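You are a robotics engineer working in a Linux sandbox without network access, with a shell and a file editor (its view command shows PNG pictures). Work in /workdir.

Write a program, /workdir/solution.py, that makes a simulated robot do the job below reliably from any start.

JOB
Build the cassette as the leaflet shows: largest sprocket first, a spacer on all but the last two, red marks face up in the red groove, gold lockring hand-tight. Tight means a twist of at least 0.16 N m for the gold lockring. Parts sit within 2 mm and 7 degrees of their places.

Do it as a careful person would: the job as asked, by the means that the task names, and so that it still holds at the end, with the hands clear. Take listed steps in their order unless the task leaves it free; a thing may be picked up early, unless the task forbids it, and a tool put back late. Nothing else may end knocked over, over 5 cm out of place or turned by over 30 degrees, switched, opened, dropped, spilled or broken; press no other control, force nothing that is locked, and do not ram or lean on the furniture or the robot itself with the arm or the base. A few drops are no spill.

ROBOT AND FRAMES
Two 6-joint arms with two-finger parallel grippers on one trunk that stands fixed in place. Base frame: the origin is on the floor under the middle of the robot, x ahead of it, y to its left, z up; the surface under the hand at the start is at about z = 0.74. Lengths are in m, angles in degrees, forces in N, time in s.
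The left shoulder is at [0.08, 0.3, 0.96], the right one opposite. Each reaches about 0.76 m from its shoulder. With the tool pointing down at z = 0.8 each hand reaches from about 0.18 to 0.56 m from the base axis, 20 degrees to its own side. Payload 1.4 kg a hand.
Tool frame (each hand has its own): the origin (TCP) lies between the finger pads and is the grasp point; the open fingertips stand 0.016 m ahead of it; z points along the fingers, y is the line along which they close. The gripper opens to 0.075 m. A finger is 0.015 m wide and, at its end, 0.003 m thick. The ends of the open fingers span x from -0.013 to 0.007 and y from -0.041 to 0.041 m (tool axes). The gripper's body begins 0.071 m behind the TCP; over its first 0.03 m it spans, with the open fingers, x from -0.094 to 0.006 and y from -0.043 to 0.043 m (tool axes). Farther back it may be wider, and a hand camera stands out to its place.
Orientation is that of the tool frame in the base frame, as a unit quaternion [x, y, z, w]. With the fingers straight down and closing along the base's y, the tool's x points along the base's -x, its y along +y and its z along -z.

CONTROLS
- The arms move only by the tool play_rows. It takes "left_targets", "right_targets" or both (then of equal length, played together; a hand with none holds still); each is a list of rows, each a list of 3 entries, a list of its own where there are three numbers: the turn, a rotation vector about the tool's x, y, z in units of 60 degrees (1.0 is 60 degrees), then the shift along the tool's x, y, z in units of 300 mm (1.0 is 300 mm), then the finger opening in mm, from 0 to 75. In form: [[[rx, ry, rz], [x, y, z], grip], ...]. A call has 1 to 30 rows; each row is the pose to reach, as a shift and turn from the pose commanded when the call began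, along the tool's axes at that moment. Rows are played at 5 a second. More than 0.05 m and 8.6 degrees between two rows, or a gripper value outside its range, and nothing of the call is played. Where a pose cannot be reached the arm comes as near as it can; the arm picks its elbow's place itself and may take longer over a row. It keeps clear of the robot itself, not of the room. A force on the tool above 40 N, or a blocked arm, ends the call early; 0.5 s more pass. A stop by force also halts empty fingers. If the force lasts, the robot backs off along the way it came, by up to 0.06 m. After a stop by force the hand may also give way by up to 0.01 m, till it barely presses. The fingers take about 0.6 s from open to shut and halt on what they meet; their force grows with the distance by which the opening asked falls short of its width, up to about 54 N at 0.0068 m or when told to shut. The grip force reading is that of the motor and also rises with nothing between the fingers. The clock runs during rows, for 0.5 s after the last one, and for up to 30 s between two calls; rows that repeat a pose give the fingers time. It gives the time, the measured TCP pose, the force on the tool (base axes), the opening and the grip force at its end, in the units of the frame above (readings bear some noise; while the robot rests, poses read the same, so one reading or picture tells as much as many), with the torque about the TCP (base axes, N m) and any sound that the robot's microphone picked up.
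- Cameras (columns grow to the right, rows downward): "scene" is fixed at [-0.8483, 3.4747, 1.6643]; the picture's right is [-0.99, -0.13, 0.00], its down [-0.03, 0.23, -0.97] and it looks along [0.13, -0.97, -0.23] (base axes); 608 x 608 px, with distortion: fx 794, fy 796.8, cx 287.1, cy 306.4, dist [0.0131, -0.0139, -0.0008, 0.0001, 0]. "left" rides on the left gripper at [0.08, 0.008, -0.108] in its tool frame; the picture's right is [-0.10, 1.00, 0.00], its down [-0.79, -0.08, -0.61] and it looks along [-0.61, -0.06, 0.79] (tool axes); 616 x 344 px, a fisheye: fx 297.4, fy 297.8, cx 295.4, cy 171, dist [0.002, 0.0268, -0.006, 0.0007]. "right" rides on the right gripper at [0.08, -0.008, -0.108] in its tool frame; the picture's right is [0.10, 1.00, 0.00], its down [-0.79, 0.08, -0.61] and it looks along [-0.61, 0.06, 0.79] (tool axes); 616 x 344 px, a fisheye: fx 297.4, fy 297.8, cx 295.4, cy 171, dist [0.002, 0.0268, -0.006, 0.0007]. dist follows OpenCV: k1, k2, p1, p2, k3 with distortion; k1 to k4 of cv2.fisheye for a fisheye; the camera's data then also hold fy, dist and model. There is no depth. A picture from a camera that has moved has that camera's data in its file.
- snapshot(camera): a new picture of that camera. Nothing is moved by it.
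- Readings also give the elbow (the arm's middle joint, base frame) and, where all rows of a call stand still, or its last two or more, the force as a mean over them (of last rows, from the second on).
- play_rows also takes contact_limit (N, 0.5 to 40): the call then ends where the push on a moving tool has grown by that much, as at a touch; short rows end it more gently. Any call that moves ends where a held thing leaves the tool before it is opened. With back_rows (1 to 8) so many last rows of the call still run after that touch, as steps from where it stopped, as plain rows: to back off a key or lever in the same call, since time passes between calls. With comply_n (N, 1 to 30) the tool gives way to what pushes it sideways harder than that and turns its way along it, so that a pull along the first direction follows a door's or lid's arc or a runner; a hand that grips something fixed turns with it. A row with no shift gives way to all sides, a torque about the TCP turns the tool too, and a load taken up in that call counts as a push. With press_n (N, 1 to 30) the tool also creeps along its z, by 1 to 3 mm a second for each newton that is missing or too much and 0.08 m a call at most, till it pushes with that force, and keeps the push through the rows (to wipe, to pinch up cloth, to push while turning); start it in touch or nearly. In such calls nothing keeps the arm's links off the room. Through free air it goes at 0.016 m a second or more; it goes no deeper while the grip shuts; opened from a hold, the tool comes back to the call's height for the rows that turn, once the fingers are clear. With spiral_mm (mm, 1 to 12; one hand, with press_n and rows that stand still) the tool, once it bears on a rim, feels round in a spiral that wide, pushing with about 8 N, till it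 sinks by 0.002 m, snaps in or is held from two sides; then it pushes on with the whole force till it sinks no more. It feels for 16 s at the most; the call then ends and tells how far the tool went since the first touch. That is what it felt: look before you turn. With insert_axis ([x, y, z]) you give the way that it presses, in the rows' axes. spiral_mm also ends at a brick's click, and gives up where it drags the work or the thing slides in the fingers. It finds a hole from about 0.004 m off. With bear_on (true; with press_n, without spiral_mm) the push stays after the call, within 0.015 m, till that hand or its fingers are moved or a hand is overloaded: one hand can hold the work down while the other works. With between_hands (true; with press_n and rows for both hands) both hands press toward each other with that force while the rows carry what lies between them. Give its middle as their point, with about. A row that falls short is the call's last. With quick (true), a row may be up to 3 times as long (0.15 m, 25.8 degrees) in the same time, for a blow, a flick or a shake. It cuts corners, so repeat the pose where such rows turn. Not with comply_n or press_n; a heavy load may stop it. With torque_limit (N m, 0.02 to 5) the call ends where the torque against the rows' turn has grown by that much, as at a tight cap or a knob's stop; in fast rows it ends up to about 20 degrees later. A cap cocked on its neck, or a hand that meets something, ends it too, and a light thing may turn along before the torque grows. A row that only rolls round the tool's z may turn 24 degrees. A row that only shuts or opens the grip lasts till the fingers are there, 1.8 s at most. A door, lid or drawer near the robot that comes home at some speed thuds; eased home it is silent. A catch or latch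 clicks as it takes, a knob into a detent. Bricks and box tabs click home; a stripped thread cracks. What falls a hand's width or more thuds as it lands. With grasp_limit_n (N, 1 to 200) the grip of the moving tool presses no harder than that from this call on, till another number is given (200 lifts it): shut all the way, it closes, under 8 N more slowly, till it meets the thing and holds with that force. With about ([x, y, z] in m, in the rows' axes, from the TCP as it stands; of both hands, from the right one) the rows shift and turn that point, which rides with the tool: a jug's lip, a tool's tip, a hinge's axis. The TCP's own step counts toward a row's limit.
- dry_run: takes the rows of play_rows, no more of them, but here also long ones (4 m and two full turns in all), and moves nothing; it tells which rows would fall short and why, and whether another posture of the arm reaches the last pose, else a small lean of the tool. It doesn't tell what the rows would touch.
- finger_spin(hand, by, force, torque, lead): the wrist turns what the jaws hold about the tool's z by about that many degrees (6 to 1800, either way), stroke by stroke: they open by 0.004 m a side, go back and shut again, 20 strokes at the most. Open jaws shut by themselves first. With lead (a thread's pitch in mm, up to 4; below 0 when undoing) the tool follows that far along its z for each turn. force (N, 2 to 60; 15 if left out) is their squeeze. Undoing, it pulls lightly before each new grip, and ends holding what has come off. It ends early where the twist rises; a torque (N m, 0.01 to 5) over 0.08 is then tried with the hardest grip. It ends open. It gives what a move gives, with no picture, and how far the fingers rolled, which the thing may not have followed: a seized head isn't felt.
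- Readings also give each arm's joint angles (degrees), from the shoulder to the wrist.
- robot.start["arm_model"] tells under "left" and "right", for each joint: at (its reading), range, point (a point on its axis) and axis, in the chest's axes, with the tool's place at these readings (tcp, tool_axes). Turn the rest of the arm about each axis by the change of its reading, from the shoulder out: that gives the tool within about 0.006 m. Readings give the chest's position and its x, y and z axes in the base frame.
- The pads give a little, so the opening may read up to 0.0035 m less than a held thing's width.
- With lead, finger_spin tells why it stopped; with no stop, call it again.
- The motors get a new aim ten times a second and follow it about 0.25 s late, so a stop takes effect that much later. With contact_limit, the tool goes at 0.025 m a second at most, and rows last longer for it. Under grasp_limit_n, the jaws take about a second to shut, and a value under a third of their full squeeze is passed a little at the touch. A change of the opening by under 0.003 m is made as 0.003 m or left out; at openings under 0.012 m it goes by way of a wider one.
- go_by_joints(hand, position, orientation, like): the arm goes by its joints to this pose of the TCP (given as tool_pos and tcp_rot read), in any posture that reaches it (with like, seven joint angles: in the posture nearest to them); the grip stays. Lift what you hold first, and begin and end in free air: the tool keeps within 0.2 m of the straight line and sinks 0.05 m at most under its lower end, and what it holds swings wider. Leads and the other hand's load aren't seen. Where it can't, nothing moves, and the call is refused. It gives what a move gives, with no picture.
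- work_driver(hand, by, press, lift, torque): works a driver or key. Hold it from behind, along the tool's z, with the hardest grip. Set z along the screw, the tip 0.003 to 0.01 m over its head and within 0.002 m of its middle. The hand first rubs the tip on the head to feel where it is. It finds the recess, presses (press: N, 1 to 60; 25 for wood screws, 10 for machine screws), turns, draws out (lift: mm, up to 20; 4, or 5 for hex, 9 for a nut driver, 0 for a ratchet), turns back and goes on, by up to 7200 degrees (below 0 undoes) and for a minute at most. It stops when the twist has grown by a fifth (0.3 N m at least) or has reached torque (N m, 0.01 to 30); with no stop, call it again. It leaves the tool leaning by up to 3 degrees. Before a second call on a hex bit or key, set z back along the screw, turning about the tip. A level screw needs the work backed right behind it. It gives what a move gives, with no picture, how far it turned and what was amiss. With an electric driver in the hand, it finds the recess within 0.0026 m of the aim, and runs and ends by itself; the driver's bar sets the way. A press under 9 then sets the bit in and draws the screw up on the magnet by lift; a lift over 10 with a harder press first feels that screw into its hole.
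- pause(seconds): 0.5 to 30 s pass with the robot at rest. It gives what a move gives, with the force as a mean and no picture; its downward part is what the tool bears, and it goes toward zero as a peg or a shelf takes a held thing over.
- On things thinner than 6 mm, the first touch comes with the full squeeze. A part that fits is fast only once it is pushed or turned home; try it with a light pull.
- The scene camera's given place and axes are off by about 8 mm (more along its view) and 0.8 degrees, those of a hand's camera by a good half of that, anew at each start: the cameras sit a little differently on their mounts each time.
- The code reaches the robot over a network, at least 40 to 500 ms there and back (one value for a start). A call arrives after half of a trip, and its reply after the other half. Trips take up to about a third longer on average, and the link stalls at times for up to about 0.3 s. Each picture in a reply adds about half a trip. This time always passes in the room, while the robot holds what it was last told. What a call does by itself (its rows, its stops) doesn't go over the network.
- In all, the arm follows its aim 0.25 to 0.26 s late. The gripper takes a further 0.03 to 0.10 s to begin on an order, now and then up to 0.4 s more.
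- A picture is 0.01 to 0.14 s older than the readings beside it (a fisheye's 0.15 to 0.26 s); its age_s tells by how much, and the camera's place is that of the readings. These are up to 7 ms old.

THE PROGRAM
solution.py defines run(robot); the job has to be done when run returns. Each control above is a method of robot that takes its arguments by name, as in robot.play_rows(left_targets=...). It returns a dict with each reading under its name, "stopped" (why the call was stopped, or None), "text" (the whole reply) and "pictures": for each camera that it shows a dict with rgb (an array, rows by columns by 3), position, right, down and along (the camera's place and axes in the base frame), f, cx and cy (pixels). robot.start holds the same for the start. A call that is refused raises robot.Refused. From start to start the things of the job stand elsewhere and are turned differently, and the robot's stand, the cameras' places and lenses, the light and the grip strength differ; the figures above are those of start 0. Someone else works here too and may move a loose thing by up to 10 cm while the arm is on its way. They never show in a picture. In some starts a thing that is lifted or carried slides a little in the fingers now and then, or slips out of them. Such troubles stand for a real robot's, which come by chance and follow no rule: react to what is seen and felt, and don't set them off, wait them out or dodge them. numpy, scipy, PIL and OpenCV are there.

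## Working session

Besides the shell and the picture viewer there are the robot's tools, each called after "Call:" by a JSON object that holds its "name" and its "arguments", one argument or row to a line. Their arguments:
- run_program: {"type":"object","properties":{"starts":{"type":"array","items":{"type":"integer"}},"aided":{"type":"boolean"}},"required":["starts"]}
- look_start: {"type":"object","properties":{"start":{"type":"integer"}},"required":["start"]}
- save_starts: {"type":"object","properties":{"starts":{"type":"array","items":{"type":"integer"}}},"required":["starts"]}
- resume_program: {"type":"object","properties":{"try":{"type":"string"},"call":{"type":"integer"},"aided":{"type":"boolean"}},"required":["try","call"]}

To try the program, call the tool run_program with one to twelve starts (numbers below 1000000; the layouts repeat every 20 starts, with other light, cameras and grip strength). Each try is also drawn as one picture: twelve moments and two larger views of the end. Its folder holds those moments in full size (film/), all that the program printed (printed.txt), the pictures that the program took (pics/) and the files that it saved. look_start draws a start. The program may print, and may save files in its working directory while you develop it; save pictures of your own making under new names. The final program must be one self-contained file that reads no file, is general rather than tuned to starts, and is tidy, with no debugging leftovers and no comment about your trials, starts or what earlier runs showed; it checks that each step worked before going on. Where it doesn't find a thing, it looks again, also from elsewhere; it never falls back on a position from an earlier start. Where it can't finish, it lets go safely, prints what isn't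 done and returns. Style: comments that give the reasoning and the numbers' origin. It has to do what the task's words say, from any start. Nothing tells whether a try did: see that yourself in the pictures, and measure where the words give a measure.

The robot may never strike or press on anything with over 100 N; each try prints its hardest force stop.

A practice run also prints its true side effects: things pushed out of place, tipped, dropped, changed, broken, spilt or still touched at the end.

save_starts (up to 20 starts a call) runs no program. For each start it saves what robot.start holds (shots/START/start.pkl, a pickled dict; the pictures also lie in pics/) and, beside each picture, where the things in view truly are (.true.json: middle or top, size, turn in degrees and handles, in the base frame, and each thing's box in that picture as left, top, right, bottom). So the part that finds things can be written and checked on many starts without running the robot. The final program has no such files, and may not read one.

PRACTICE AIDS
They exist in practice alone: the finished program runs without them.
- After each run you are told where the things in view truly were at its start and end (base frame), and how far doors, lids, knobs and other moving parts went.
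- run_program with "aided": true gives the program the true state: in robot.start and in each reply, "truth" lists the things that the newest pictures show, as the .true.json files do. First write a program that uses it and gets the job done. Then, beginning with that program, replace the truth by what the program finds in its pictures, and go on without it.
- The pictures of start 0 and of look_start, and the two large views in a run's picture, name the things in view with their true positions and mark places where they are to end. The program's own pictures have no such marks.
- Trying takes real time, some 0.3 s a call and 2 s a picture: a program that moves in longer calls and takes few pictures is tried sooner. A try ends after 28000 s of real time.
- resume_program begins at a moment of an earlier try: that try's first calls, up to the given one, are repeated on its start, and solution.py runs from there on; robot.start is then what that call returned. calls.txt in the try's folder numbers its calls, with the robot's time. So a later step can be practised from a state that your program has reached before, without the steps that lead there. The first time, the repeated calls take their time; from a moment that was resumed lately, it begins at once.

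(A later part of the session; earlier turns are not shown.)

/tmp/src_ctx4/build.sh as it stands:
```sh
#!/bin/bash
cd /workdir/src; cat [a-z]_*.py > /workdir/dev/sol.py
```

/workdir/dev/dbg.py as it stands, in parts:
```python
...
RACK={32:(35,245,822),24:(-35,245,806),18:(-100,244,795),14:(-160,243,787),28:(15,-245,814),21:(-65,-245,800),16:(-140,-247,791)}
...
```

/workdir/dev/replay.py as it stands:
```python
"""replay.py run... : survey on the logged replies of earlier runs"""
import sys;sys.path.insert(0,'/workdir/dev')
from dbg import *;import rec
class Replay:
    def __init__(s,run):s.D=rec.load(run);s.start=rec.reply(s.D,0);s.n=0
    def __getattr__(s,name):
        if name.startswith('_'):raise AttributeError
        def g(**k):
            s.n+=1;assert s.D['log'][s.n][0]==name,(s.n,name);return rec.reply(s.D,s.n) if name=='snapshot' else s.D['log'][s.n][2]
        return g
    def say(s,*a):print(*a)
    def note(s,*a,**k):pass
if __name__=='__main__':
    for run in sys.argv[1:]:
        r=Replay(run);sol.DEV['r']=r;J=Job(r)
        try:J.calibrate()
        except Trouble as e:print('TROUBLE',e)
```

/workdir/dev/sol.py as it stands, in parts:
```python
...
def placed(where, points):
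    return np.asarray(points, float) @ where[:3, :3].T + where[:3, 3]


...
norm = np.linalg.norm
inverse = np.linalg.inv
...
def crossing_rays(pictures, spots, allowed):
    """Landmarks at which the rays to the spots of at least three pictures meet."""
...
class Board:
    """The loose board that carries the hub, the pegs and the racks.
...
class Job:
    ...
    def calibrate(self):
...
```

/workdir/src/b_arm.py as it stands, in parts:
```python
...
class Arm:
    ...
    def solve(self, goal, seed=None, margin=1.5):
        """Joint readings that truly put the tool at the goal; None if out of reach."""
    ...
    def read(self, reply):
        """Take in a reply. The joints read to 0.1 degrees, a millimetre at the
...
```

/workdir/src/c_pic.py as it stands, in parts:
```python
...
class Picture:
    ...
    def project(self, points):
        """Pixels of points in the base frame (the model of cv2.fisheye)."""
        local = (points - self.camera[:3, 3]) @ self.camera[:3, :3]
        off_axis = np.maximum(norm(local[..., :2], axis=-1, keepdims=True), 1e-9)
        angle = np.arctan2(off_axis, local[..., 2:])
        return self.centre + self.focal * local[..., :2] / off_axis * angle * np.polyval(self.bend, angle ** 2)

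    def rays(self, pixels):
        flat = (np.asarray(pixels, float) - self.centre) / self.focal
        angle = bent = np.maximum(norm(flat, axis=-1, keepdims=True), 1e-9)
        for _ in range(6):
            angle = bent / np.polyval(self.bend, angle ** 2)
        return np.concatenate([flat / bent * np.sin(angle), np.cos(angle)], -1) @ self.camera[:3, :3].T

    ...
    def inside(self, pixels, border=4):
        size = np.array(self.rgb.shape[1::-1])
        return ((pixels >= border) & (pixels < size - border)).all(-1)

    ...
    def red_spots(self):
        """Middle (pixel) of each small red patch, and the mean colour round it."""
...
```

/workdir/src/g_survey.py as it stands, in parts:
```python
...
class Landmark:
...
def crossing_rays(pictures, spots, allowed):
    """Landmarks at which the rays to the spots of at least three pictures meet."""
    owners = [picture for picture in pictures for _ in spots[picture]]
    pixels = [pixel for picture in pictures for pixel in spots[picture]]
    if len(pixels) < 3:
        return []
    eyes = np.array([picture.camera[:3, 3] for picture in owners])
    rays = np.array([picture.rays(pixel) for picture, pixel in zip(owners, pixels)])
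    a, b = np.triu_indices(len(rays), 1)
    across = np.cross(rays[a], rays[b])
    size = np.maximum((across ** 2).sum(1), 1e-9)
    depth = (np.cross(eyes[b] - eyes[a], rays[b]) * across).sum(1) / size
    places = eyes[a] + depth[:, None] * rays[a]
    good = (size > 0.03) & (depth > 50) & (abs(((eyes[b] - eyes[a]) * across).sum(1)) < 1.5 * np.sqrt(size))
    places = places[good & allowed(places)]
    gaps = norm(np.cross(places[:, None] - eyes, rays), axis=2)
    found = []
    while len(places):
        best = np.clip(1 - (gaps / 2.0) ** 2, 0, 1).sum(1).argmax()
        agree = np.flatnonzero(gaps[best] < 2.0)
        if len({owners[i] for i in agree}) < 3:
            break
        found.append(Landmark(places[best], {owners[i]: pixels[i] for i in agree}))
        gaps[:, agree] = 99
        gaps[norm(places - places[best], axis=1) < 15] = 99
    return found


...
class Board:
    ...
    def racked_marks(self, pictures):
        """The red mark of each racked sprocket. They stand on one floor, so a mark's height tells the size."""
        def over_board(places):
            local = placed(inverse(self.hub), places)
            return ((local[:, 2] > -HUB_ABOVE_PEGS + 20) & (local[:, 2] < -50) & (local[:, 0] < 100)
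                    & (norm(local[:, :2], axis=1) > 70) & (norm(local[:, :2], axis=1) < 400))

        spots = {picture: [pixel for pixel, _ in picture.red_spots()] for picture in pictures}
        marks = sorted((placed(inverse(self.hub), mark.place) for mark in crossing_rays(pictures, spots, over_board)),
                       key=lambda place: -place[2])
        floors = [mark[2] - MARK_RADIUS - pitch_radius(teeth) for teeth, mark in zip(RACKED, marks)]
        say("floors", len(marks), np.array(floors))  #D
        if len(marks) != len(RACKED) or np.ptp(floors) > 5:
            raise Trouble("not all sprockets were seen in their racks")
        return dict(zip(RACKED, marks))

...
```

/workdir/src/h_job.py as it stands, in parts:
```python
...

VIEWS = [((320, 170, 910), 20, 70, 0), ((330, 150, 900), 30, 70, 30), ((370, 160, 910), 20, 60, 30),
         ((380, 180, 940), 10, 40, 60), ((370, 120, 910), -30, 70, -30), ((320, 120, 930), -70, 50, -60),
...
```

```bash
cd /workdir; cat > /tmp/z.py <<'E'
import sys;sys.path.insert(0,'/workdir/dev')
from replay import *
def rm(self,pictures):
    spots = {picture: [pixel for pixel, _ in picture.red_spots()] for picture in pictures}
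    def over_board(places):
        local = placed(inverse(self.hub), places)
        return ((local[:, 2] > -HUB_ABOVE_PEGS + 20) & (local[:, 2] < -50) & (local[:, 0] < 100)& (norm(local[:, :2], axis=1) > 70) & (norm(local[:, :2], axis=1) < 400))
    M=crossing_rays(pictures,spots,over_board)
    print([(placed(inverse(self.hub),m.place).round(1).tolist(),len(m.pixels)) for m in sorted(M,key=lambda m:-m.place[2])])
    for t,(x,y,z) in RACK.items():
        P=placed(self.hub,(x,y,z+20.7-919));print(t,[f"{i}:{min([norm(np.cross(P-p.camera[:3,3],p.rays(s))) for s in spots[p]],default=99):.0f}" for i,p in enumerate(pictures) if p.inside(p.project(P))])
    return {}
sol.Board.racked_marks=rm
for run in sys.argv[1:]:Job(Replay(run)).calibrate()
E
timeout 500 python /tmp/z.py 015_start20 015_start22 015_start23 | cut -c1-330
```

```text
[([33.9, 246.8, -77.1], 9), ([14.6, -245.8, -83.7], 8), ([-37.0, 246.1, -92.0], 7), ([-65.6, -245.6, -97.2], 8), ([-102.6, 243.6, -102.9], 8), ([-118.9, 27.3, -103.2], 3), ([-140.2, -248.2, -107.3], 6), ([-162.9, 242.1, -110.5], 8)]
32 ['0:157', '1:2', '2:2', '3:2', '4:2', '5:2', '8:161', '9:2', '10:3', '11:2', '12:218', '13:2', '14:82', '16:129']
24 ['0:99', '1:1', '2:2', '3:1', '4:1', '5:2', '8:152', '10:3', '11:2', '12:223', '13:57', '14:133', '16:165']
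18 ['0:47', '1:2', '2:2', '3:1', '4:2', '5:1', '8:147', '10:2', '11:2', '12:242', '13:2', '14:141', '16:188']
14 ['0:1', '1:2', '2:2', '4:2', '5:2', '8:159', '10:2', '11:2', '12:269', '13:2', '14:106', '16:202']
28 ['1:1', '2:1', '3:224', '4:1', '5:196', '7:207', '9:161', '10:51', '11:1', '12:1', '13:1', '14:1', '15:231', '17:1']
21 ['1:1', '2:1', '3:236', '4:1', '5:164', '7:208', '9:140', '10:1', '11:1', '12:1', '13:1', '14:0', '15:243', '17:76']
16 ['2:65', '3:265', '4:66', '5:156', '7:238', '9:132', '10:1', '11:1', '12:1', '13:1', '14:1', '15:267', '17:145']
[([36.1, 245.1, -77.3], 10), ([11.8, -245.3, -83.9], 8), ([-35.2, 245.0, -92.2], 8), ([-68.1, -244.3, -98.3], 6), ([-100.2, 243.3, -103.1], 6), ([-143.7, -245.6, -105.9], 5), ([-103.2, 32.6, -108.1], 3), ([-160.5, 242.7, -110.8], 6)]
32 ['0:163', '1:46', '2:1', '3:0', '4:1', '5:1', '6:238', '8:1', '9:1', '10:1', '11:1', '12:230', '13:1', '14:2', '16:163']
24 ['0:102', '1:1', '2:0', '3:0', '4:0', '5:0', '6:226', '8:69', '9:1', '10:1', '11:1', '12:230', '13:60', '14:60', '16:190']
18 ['0:48', '1:1', '2:1', '3:1', '4:1', '5:1', '6:208', '8:130', '10:1', '11:58', '12:245', '13:111', '14:106', '16:209']
14 ['0:0', '1:0', '2:0', '4:0', '5:0', '6:207', '8:174', '10:1', '11:110', '12:270', '13:107', '14:126', '16:206']
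28 ['1:3', '2:3', '3:158', '4:3', '5:161', '7:91', '9:60', '10:2', '11:2', '12:1', '13:2', '14:2', '17:162']
21 ['2:3', '3:215', '4:67', '5:146', '7:96', '9:2', '10:2', '11:1', '13:2', '14:2', '17:128']
16 ['3:252', '4:132', '5:159', '7:144', '9:1', '10:2', '11:1', '13:2', '14:2', '17:135']
[([35.2, 244.3, -77.1], 8), ([12.7, -244.1, -84.0], 7), ([-34.5, 244.4, -93.0], 5), ([-67.3, -243.2, -97.8], 5), ([-99.5, 242.5, -104.0], 6), ([-159.4, 241.8, -111.9], 4)]
32 ['0:111', '1:1', '2:1', '3:1', '4:2', '5:1', '6:243', '8:152', '10:1', '11:2', '12:152', '13:1', '14:108', '16:165']
24 ['0:52', '1:1', '2:1', '3:1', '4:1', '5:1', '6:231', '8:151', '10:59', '11:61', '12:184', '13:61', '14:132', '16:204']
18 ['0:2', '1:2', '2:2', '3:2', '4:2', '5:2', '6:237', '8:158', '12:170', '13:116', '14:99', '16:209', '17:208']
14 ['0:1', '1:1', '4:2', '5:1', '6:256', '8:185', '12:179', '13:166', '14:94', '16:205']
28 ['1:1', '2:2', '3:81', '4:80', '5:79', '7:69', '9:1', '10:1', '11:1', '13:1', '14:1', '17:199']
21 ['3:9', '4:11', '5:10', '7:98', '9:1', '10:1', '11:1', '13:1', '14:2', '17:220']
16 ['3:71', '4:70', '5:69', '7:148', '9:1', '10:1', '13:1', '17:263']
```

```bash
cd /workdir; python - <<'E'
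s=open('src/g_survey.py').read()
s=s.replace("good = (size > 0.03) & (depth > 50) & (abs(((eyes[b] - eyes[a]) * across).sum(1)) < 1.5 * np.sqrt(size))","good = (size > 0.01) & (depth > 50) & (abs(((eyes[b] - eyes[a]) * across).sum(1)) < 2 * np.sqrt(size))")
s=s.replace("""        found.append(Landmark(places[best], {owners[i]: pixels[i] for i in agree}))
""","""        flattening = np.eye(3) - rays[agree, :, None] * rays[agree, None, :]
        found.append(np.linalg.solve(flattening.sum(0), np.einsum("nij,nj->i", flattening, eyes[agree])))
""")
s=s.replace('''"""Landmarks at which the rays''','''"""Places at which the rays''')
s=s.replace("placed(inverse(self.hub), mark.place) for mark in crossing_rays","placed(inverse(self.hub), mark) for mark in crossing_rays")
s=s.replace("""& (local[:, 0] < 100)
                    & (norm(local[:, :2], axis=1) > 70) & (norm(local[:, :2], axis=1) < 400))""","""& (local[:, 0] < 100)
                    & (abs(local[:, 1]) > 150) & (norm(local[:, :2], axis=1) < 400))""")
open('src/g_survey.py','w').write(s)
E
src/build.sh; timeout 500 python dev/replay.py 015_start20 015_start21 015_start22 015_start23 | cut -c1-100 | grep -v mount
python - <<'E'
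s=open('/workdir/src/h_job.py').read()
s=s.replace("VIEWS = [((320, 170, 910), 20, 70, 0), ","VIEWS = [((300, 260, 910), 0, 72, 0), ((320, 170, 910), 20, 70, 0), ")
open('/workdir/src/h_job.py','w').write(s)
E
src/build.sh; timeout 280 python dev/fake2.py B; tail -1 /tmp/log.txt
```

```text
pegs 7 99 [0.2  0.41 1.07]
floors 7 [-162.51 -161.31 -161.04 -160.91 -160.11 -160.06 -159.89]
hub [599.77  30.34 916.46] 0.9175865000143814 [-145.36   41.86 -153.15] [array([-1.74,  0.23,  0.54,
pegs 7 91 [0.22 0.41 0.89]
floors 7 [-162.56 -161.6  -161.92 -162.77 -160.86 -161.39 -161.07]
hub [505.21  40.67 919.99] 1.4571686520127718 [-145.55   40.16 -153.  ] [array([-2.29,  0.04,  0.26,
pegs 7 96 [0.2  0.51 1.17]
floors 7 [-162.75 -161.27 -161.28 -161.17 -160.57 -159.89 -159.92]
hub [554.6  -42.95 918.83] -0.9837379626445537 [-144.84   42.82 -153.02] [array([ 1.25, -0.09, -0.19
pegs 7 87 [0.2  0.36 1.39]
floors 7 [-162.79 -161.32 -162.64 -162.29 -161.59 -164.68 -161.54]
hub [508.31 -22.09 921.54] 1.0865810104829259 [-143.95   42.46 -153.1 ] [array([-1.43, -0.2 , -0.15,
calls 407 real 19 cpu 20
[407] STATE 12
```

Call:
{"name": "run_program", "arguments": {
  "starts": [40,28,29,30],
  "aided": true
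}}

```text
start 40: the program ran to its end; ended at 245 s after 107 calls; force stops 0; side effects: cs sprocket is still touched; picture: runs/019_start40/film.png
truly, at the start (base frame, m): thirty-two-tooth sprocket middle [0.636, 0.265, 0.822], turned -90.0 degrees; cassette spacer middle [0.446, 0.142, 0.763], turned -90.0 degrees; twenty-eight-tooth sprocket middle [0.616, -0.225, 0.814], turned -90.0 degrees; cassette spacer middle [0.521, 0.142, 0.763], turned -90.0 degrees; twenty-four-tooth sprocket middle [0.566, 0.265, 0.806], turned -90.0 degrees; cassette spacer middle [0.596, 0.142, 0.763], turned -90.0 degrees; twenty-one-tooth sprocket middle [0.536, -0.225, 0.8], turned -90.0 degrees; cassette spacer middle [0.446, -0.102, 0.763], turned -90.0 degrees; eighteen-tooth sprocket middle [0.501, 0.264, 0.795], turned -90.0 degrees; cassette spacer middle [0.521, -0.102, 0.763], turned -90.0 degrees; sixteen-tooth sprocket middle [0.461, -0.227, 0.791], turned -90.0 degrees; cassette spacer middle [0.596, -0.102, 0.763], turned -90.0 degrees; fourteen-tooth sprocket middle [0.441, 0.263, 0.787], turned -90.0 degrees; twelve-tooth sprocket middle [0.456, 0.062, 0.764], turned -90.0 degrees; gold lockring middle [0.456, -0.022, 0.764], turned -90.0 degrees; red t-shirt middle [0.558, -0.526, 0.77], its own corners (two of the hem, then the upper outer ends) [[0.651, -0.453, 0.743], [0.514, -0.489, 0.742], [0.518, -0.509, 0.754], [0.641, -0.537, 0.741]], the middle of its top edge [0.498, -0.561, 0.745], 19% lying open
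truly, at the end (base frame, m): thirty-two-tooth sprocket middle [0.571, 0.269, 0.822], turned -89.0 degrees; cassette spacer middle [0.385, 0.143, 0.763], turned -89.0 degrees; twenty-eight-tooth sprocket middle [0.56, -0.221, 0.814], turned -89.0 degrees; cassette spacer middle [0.434, 0.142, 0.761], turned -88.0 degrees; twenty-four-tooth sprocket middle [0.502, 0.268, 0.806], turned -89.0 degrees; cassette spacer middle [0.535, 0.146, 0.763], turned -89.0 degrees; twenty-one-tooth sprocket middle [0.481, -0.222, 0.8], turned -89.0 degrees; cassette spacer middle [0.389, -0.101, 0.763], turned -89.0 degrees; eighteen-tooth sprocket middle [0.438, 0.266, 0.795], turned -89.0 degrees; cassette spacer middle [0.427, -0.101, 0.765], turned -94.0 degrees; sixteen-tooth sprocket middle [0.406, -0.225, 0.791], turned -89.0 degrees; cassette spacer middle [0.539, -0.098, 0.763], turned -89.0 degrees; fourteen-tooth sprocket middle [0.377, 0.264, 0.787], turned -89.0 degrees; twelve-tooth sprocket middle [0.395, 0.062, 0.764], turned 37.0 degrees; gold lockring middle [0.398, -0.021, 0.764], turned -89.0 degrees; cassette parts board middle [0.487, 0.023, 0.758], turned -89.0 degrees
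      ~~^^^^^
  File "solution.py", line 5, in job
    J.fetch_board();J.turn_smallest();rec.freeze(r,J,'ready')
                    ~~~~~~~~~~~~~~~^^
  File "/workdir/dev/sol.py", line 1226, in turn_smallest
    arm.slide(*[moved(tool, -3 * UP, share * turn * UP) for share in (0.05, 0.5, 1)], speed=25)
    ~~~~~~~~~^^^^^^^^^^^^^^^^^^^^^^^^^^^^^^^^^^^^^^^^^^^^^^^^^^^^^^^^^^^^^^^^^^^^^^^^^^^^^^^^^^
  File "/workdir/dev/sol.py", line 271, in slide
    raise Trouble(f"the {self.side} hand met something at {self.true()[:3, 3].round()}")
sol.Trouble: the left hand met something at [397.  72. 773.]

calls 107 real 412 cpu 10

start 28: the program ran to its end; ended at 145 s after 67 calls; force stops 0; side effects: cs sprocket is still touched; picture: runs/019_start28/film.png
truly, at the start (base frame, m): thirty-two-tooth sprocket middle [0.536, 0.265, 0.822], turned -90.0 degrees; cassette spacer middle [0.346, 0.142, 0.763], turned -90.0 degrees; twenty-eight-tooth sprocket middle [0.516, -0.225, 0.814], turned -90.0 degrees; cassette spacer middle [0.421, 0.142, 0.763], turned -90.0 degrees; twenty-four-tooth sprocket middle [0.466, 0.265, 0.806], turned -90.0 degrees; cassette spacer middle [0.496, 0.142, 0.763], turned -90.0 degrees; twenty-one-tooth sprocket middle [0.436, -0.225, 0.8], turned -90.0 degrees; cassette spacer middle [0.346, -0.102, 0.763], turned -90.0 degrees; eighteen-tooth sprocket middle [0.401, 0.264, 0.795], turned -90.0 degrees; cassette spacer middle [0.421, -0.102, 0.763], turned -90.0 degrees; sixteen-tooth sprocket middle [0.361, -0.227, 0.791], turned -90.0 degrees; cassette spacer middle [0.496, -0.102, 0.763], turned -90.0 degrees; fourteen-tooth sprocket middle [0.341, 0.263, 0.787], turned -90.0 degrees; twelve-tooth sprocket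 middle [0.356, 0.062, 0.764], turned -90.0 degrees; gold lockring middle [0.356, -0.022, 0.764], turned -90.0 degrees; red t-shirt middle [0.458, -0.526, 0.77], its own corners (two of the hem, then the upper outer ends) [[0.551, -0.453, 0.743], [0.414, -0.489, 0.742], [0.418, -0.509, 0.754], [0.541, -0.537, 0.741]], the middle of its top edge [0.398, -0.561, 0.745], 19% lying open
truly, at the end (base frame, m): thirty-two-tooth sprocket middle [0.536, 0.265, 0.822], turned -90.0 degrees; cassette spacer middle [0.346, 0.142, 0.763], turned -90.0 degrees; twenty-eight-tooth sprocket middle [0.516, -0.225, 0.814], turned -90.0 degrees; cassette spacer middle [0.421, 0.142, 0.763], turned -90.0 degrees; twenty-four-tooth sprocket middle [0.466, 0.265, 0.806], turned -90.0 degrees; cassette spacer middle [0.496, 0.142, 0.763], turned -90.0 degrees; twenty-one-tooth sprocket middle [0.436, -0.225, 0.8], turned -90.0 degrees; cassette spacer middle [0.346, -0.102, 0.763], turned -90.0 degrees; eighteen-tooth sprocket middle [0.401, 0.264, 0.795], turned -90.0 degrees; cassette spacer middle [0.421, -0.102, 0.763], turned -90.0 degrees; sixteen-tooth sprocket middle [0.361, -0.227, 0.791], turned -90.0 degrees; cassette spacer middle [0.496, -0.102, 0.763], turned -90.0 degrees; fourteen-tooth sprocket middle [0.341, 0.263, 0.787], turned -90.0 degrees; twelve-tooth sprocket middle [0.356, 0.062, 0.764], turned -90.0 degrees; gold lockring middle [0.356, -0.022, 0.764], turned -90.0 degrees; cassette parts board middle [0.446, 0.02, 0.758], turned -90.0 degrees
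      ~~^^^^^
  File "solution.py", line 5, in job
    J.fetch_board();J.turn_smallest();rec.freeze(r,J,'ready')
                    ~~~~~~~~~~~~~~~^^
  File "/workdir/dev/sol.py", line 1226, in turn_smallest
    arm.slide(*[moved(tool, -3 * UP, share * turn * UP) for share in (0.05, 0.5, 1)], speed=25)
    ~~~~~~~~~^^^^^^^^^^^^^^^^^^^^^^^^^^^^^^^^^^^^^^^^^^^^^^^^^^^^^^^^^^^^^^^^^^^^^^^^^^^^^^^^^^
  File "/workdir/dev/sol.py", line 271, in slide
    raise Trouble(f"the {self.side} hand met something at {self.true()[:3, 3].round()}")
sol.Trouble: the left hand met something at [360.  56. 771.]

calls 67 real 126 cpu 10

start 29: the program ran to its end; ended at 115 s after 58 calls; force stops 0; side effects: none; picture: runs/019_start29/film.png
truly, at the start (base frame, m): thirty-two-tooth sprocket middle [0.586, 0.215, 0.822], turned -90.0 degrees; cassette spacer middle [0.396, 0.092, 0.763], turned -90.0 degrees; twenty-eight-tooth sprocket middle [0.566, -0.275, 0.814], turned -90.0 degrees; cassette spacer middle [0.471, 0.092, 0.763], turned -90.0 degrees; twenty-four-tooth sprocket middle [0.516, 0.215, 0.806], turned -90.0 degrees; cassette spacer middle [0.546, 0.092, 0.763], turned -90.0 degrees; twenty-one-tooth sprocket middle [0.486, -0.275, 0.8], turned -90.0 degrees; cassette spacer middle [0.396, -0.152, 0.763], turned -90.0 degrees; eighteen-tooth sprocket middle [0.451, 0.214, 0.795], turned -90.0 degrees; cassette spacer middle [0.471, -0.152, 0.763], turned -90.0 degrees; sixteen-tooth sprocket middle [0.411, -0.277, 0.791], turned -90.0 degrees; cassette spacer middle [0.546, -0.152, 0.763], turned -90.0 degrees; fourteen-tooth sprocket middle [0.391, 0.213, 0.787], turned -90.0 degrees; twelve-tooth sprocket middle [0.406, 0.012,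 0.764], turned -90.0 degrees; gold lockring middle [0.406, -0.072, 0.764], turned -90.0 degrees; red t-shirt middle [0.508, -0.576, 0.77], its own corners (two of the hem, then the upper outer ends) [[0.601, -0.503, 0.743], [0.464, -0.539, 0.742], [0.468, -0.559, 0.754], [0.591, -0.587, 0.741]], the middle of its top edge [0.448, -0.611, 0.745], 19% lying open
truly, at the end (base frame, m): thirty-two-tooth sprocket middle [0.586, 0.215, 0.822], turned -90.0 degrees; cassette spacer middle [0.396, 0.092, 0.763], turned -90.0 degrees; twenty-eight-tooth sprocket middle [0.566, -0.275, 0.814], turned -90.0 degrees; cassette spacer middle [0.471, 0.092, 0.763], turned -90.0 degrees; twenty-four-tooth sprocket middle [0.516, 0.215, 0.806], turned -90.0 degrees; cassette spacer middle [0.546, 0.092, 0.763], turned -90.0 degrees; twenty-one-tooth sprocket middle [0.486, -0.275, 0.8], turned -90.0 degrees; cassette spacer middle [0.396, -0.152, 0.763], turned -90.0 degrees; eighteen-tooth sprocket middle [0.451, 0.214, 0.795], turned -90.0 degrees; cassette spacer middle [0.471, -0.152, 0.763], turned -90.0 degrees; sixteen-tooth sprocket middle [0.411, -0.277, 0.791], turned -90.0 degrees; cassette spacer middle [0.546, -0.152, 0.763], turned -90.0 degrees; fourteen-tooth sprocket middle [0.391, 0.213, 0.787], turned -90.0 degrees; twelve-tooth sprocket middle [0.406, 0.012, 0.764], turned -90.0 degrees; gold lockring middle [0.406, -0.072, 0.764], turned -90.0 degrees; red t-shirt middle [0.508, -0.576, 0.77], its own corners (two of the hem, then the upper outer ends) [[0.601, -0.503, 0.743], [0.464, -0.539, 0.742], [0.468, -0.559, 0.754], [0.591, -0.587, 0.741]], the middle of its top edge [0.448, -0.611, 0.745], 19% lying open
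solution.py", line 4, in job
    hook(r);J=Job(r);J.calibrate();rec.freeze(r,J,'survey')
                     ~~~~~~~~~~~^^
  File "/workdir/dev/sol.py", line 1071, in calibrate
    self.board = board = Board(self.arms, pictures)
                         ~~~~~^^^^^^^^^^^^^^^^^^^^^
  File "/workdir/dev/sol.py", line 895, in __init__
    self.marks = self.racked_marks(pictures)
                 ~~~~~~~~~~~~~~~~~^^^^^^^^^^
  File "/workdir/dev/sol.py", line 911, in racked_marks
    raise Trouble("not all sprockets were seen in their racks")
sol.Trouble: not all sprockets were seen in their racks

calls 58 real 100 cpu 9

start 30: the program ran to its end; ended at 159 s after 68 calls; force stops 0; side effects: cs sprocket is still touched; picture: runs/019_start30/film.png
truly, at the start (base frame, m): thirty-two-tooth sprocket middle [0.536, 0.215, 0.822], turned -90.0 degrees; cassette spacer middle [0.346, 0.092, 0.763], turned -90.0 degrees; twenty-eight-tooth sprocket middle [0.516, -0.275, 0.814], turned -90.0 degrees; cassette spacer middle [0.421, 0.092, 0.763], turned -90.0 degrees; twenty-four-tooth sprocket middle [0.466, 0.215, 0.806], turned -90.0 degrees; cassette spacer middle [0.496, 0.092, 0.763], turned -90.0 degrees; twenty-one-tooth sprocket middle [0.436, -0.275, 0.8], turned -90.0 degrees; cassette spacer middle [0.346, -0.152, 0.763], turned -90.0 degrees; eighteen-tooth sprocket middle [0.401, 0.214, 0.795], turned -90.0 degrees; cassette spacer middle [0.421, -0.152, 0.763], turned -90.0 degrees; sixteen-tooth sprocket middle [0.361, -0.277, 0.791], turned -90.0 degrees; cassette spacer middle [0.496, -0.152, 0.763], turned -90.0 degrees; fourteen-tooth sprocket middle [0.341, 0.213, 0.787], turned -90.0 degrees; twelve-tooth sprocket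 middle [0.356, 0.012, 0.764], turned -90.0 degrees; gold lockring middle [0.356, -0.072, 0.764], turned -90.0 degrees; hub stand middle [0.501, -0.03, 0.835], turned -90.0 degrees
truly, at the end (base frame, m): thirty-two-tooth sprocket middle [0.536, 0.215, 0.823], turned -90.0 degrees; cassette spacer middle [0.346, 0.092, 0.763], turned -90.0 degrees; twenty-eight-tooth sprocket middle [0.516, -0.275, 0.815], turned -90.0 degrees; cassette spacer middle [0.421, 0.092, 0.763], turned -90.0 degrees; cassette spacer middle [0.496, 0.092, 0.763], turned -90.0 degrees; twenty-one-tooth sprocket middle [0.436, -0.275, 0.801], turned -90.0 degrees; cassette spacer middle [0.346, -0.152, 0.763], turned -90.0 degrees; eighteen-tooth sprocket middle [0.401, 0.214, 0.795], turned -90.0 degrees; cassette spacer middle [0.421, -0.152, 0.763], turned -90.0 degrees; sixteen-tooth sprocket middle [0.361, -0.277, 0.791], turned -90.0 degrees; cassette spacer middle [0.496, -0.152, 0.763], turned -90.0 degrees; fourteen-tooth sprocket middle [0.341, 0.213, 0.787], turned -90.0 degrees; twelve-tooth sprocket middle [0.355, 0.01, 0.764], turned 68.0 degrees; gold lockring middle [0.356, -0.072, 0.764], turned -90.0 degrees; cassette parts board middle [0.446, -0.03, 0.758], turned -90.0 degrees; hub stand middle [0.501, -0.03, 0.835], turned -90.0 degrees
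      ~~^^^^^
  File "solution.py", line 5, in job
    J.fetch_board();J.turn_smallest();rec.freeze(r,J,'ready')
                    ~~~~~~~~~~~~~~~^^
  File "/workdir/dev/sol.py", line 1226, in turn_smallest
    arm.slide(*[moved(tool, -3 * UP, share * turn * UP) for share in (0.05, 0.5, 1)], speed=25)
    ~~~~~~~~~^^^^^^^^^^^^^^^^^^^^^^^^^^^^^^^^^^^^^^^^^^^^^^^^^^^^^^^^^^^^^^^^^^^^^^^^^^^^^^^^^^
  File "/workdir/dev/sol.py", line 271, in slide
    raise Trouble(f"the {self.side} hand met something at {self.true()[:3, 3].round()}")
sol.Trouble: the left hand met something at [359.   5. 773.]

calls 68 real 170 cpu 8
```

```bash
cd /workdir
for s in 40 28 30 29; do echo == $s; grep -v '^ \|^Trace\|mount' runs/019_start$s/log.txt | cut -c1-230 | grep -v '^left_\|^right_\|^$' | tail -32; done
```

```text
== 40
[58] pegs 7 105 [0.21 0.47 1.12]
[58] floors 7 [-162.58 -161.24 -161.05 -160.96 -159.82 -159.74 -159.17]
[58] hub [598.33  31.96 917.  ] 0.8843998342102757 [-146.25   41.84 -153.03] [array([-1.87, -0.02,  0.72,  1.46, -0.45, -0.33]), array([ 0.76,  0.52, -0.29, -0.07, -0.3 ,  0.8 ])]
[58] STATE survey
[60] peg [-0.06  0.28  1.2  -0.03  0.1   0.  ] 1.0
[63] at pick [-0.53  0.42  0.32 -0.03 -0.05  0.05]
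[64] holds 38.9 53.9
[66] peg [ 2.45  1.05  0.54 -0.   -0.01  0.  ] 0.98
[68] at pick [-0.49 -0.15 -0.3  -0.11  0.05 -0.  ]
[69] holds 38.9 54.1
[69] shift [-96.33 -96.33] [array([-0.33, -1.66,  0.19]), array([ 0.16, -2.32,  0.14])] [array([0., 0.]), array([0., 0.])]
[71] shift [-94.93 -94.32] [array([-12.94,  -1.92,   2.16]), array([-11.84,  -2.62,   2.34])] [array([-1.14,  0.27]), array([1.6 , 0.29])]
[73] shift [-87.11 -84.22] [array([-19.12,  -2.66,   3.81]), array([-15.74,  -3.17,   3.38])] [array([-1.4 ,  1.01]), array([2.86, 0.85])]
[75] shift [-73.31 -70.44] [array([-19.31,  -2.9 ,   3.25]), array([-15.96,  -3.62,   3.22])] [array([-0.79,  1.25]), array([3.69, 1.3 ])]
[77] shift [-60.87 -54.52] [array([-20.88,  -3.34,   3.42]), array([-14.03,  -3.65,   2.78])] [array([0.02, 1.68]), array([4.65, 1.32])]
[79] shift [-44.28 -42.11] [array([-18.29,  -4.03,   3.34]), array([-15.62,  -3.93,   2.95])] [array([0.46, 2.37]), array([4.39, 1.61])]
[81] shift [-29.79 -24.31] [array([-17.79,  -4.42,   3.3 ]), array([-11.83,  -5.9 ,   2.68])] [array([-0.01,  2.76]), array([0.49, 3.57])]
[83] shift [-8.  -7.2] [array([-10.01,  -4.95,   2.48]), array([-8.71, -5.69,  1.91])] [array([0.32, 3.29]), array([1.87, 3.37])]
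[85] shift [-2.43 -2.08] [array([-9.23, -5.09,  2.21]), array([-7.91, -5.46,  1.83])] [array([-0.18,  3.43]), array([1.38, 3.14])]
[95] refind 4 3.8 [32.01 -1.2   0.    0.    0.    1.12]
[97] refind 9 5.3 [33.64  0.39  0.    0.    0.    1.12]
[99] peg [ 5.64 -1.83 -1.65 -0.02  0.07  0.  ] 0.54
[99] smallest [array([18.83,  1.69,  0.  ])] -174.86288164653078 [-0.98  1.73  2.47 -0.14 -0.17 -3.13] 0.9583333333333334
[103] at pick [-0.48  0.03 -0.96 -0.05 -0.01 -0.2 ]
[104] gripped 51.8 26.0 [-0.4   0.6  -1.64 -0.07  0.11 -0.09]
[107] STOPPED stopped in row 8 (left hand): the held thing left the tool; the commanded pose is now the measured one time: 244.7
[107] Traceback (most recent call last):
sol.Trouble: the left hand met something at [397.  72. 773.]
== 28
[58] pegs 7 104 [0.25 0.57 1.64]
[58] floors 7 [-162.84 -161.47 -162.05 -160.9  -160.97 -160.65 -160.69]
[58] hub [504.17  15.14 914.56] -1.8374953785776766 [-146.96   41.01 -152.85] [array([ 0.85, -0.01,  0.83, -2.45,  1.11, -1.52]), array([-2.49,  1.21,  0.09,  1.38, -2.78,  2.26])]
[58] STATE survey
[60] peg [ 1.01 -4.5  -1.32 -0.01  0.06  0.  ] 0.5
[60] smallest [array([18.62,  0.77,  0.  ])] -177.62543534602094 [-0.45  1.63  1.24 -0.19 -0.06 -3.56] 1.0
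[64] at pick [-0.53  0.37  0.18 -0.1   0.01  0.05]
[65] gripped 52.0 20.5 [-0.4   0.64 -1.24  0.11  0.08  0.05]
[67] STOPPED stopped in row 5 (left hand): the held thing left the tool; the commanded pose is now the measured one time: 145.2
[67] Traceback (most recent call last):
sol.Trouble: the left hand met something at [360.  56. 771.]
== 30
[58] pegs 7 95 [0.19 0.41 0.66]
[58] floors 7 [-162.31 -161.48 -161.49 -161.82 -160.8  -161.7  -161.61]
[58] hub [499.23 -40.15 919.98] -1.5675431903890855 [-145.51   41.67 -153.23] [array([ 1.01, -0.33,  0.07, -0.98,  0.71,  3.96]), array([-1.41,  0.19, -0.08,  2.72,  1.47,  3.92])]
[58] STATE survey
[60] peg [ 3.47 -5.37 -3.7   0.12  0.06  0.  ] 0.58
[60] smallest [array([18.33, -0.34,  0.  ])] 178.92297204353844 [-1.69  1.7   3.81 -0.25 -0.15 -0.15] 0.9375
[64] at pick [-0.37 -0.31  0.59  0.01 -0.09 -0.06]
[65] gripped 52.5 22.8 [-0.31 -0.58 -1.13  0.21  0.08 -0.08]
[68] STOPPED stopped in row 19 (left hand): the held thing left the tool; the commanded pose is now the measured one time: 158.9
[68] Traceback (most recent call last):
sol.Trouble: the left hand met something at [359.   5. 773.]
== 29
[58] pegs 7 113 [0.21 0.45 0.82]
[58] floors 7 [-162.03 -161.61 -161.03 -165.03 -159.99 -161.23 -159.71]
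[58] Traceback (most recent call last):
sol.Trouble: not all sprockets were seen in their racks
```

```bash
cd /workdir; wc -l src/*.py dev/*.py; cat src/build.sh
```

```text
    70 src/a_base.py
    17 src/a_const.py
     7 src/a_dev.py
   201 src/b_arm.py
   106 src/c_pic.py
   123 src/d_fit.py
    61 src/e_shapes.py
   143 src/f_room.py
   246 src/g_survey.py
   422 src/h_job.py
    69 dev/cal1.py
    42 dev/dbg.py
    52 dev/design.py
    30 dev/fake.py
    22 dev/fake2.py
    53 dev/fing.py
    59 dev/fit0.py
     8 dev/hook.py
    34 dev/kin.py
    12 dev/lay.py
   112 dev/lib0.py
    25 dev/map0.py
    48 dev/map1.py
    43 dev/map2.py
    16 dev/montage.py
    62 dev/rec.py
    17 dev/replay.py
     9 dev/see.py
  1396 dev/sol.py
    52 dev/t_common.py
    35 dev/vis.py
  3592 total
#!/bin/bash
cd /workdir/src; cat [a-z]_*.py > /workdir/dev/sol.py
```

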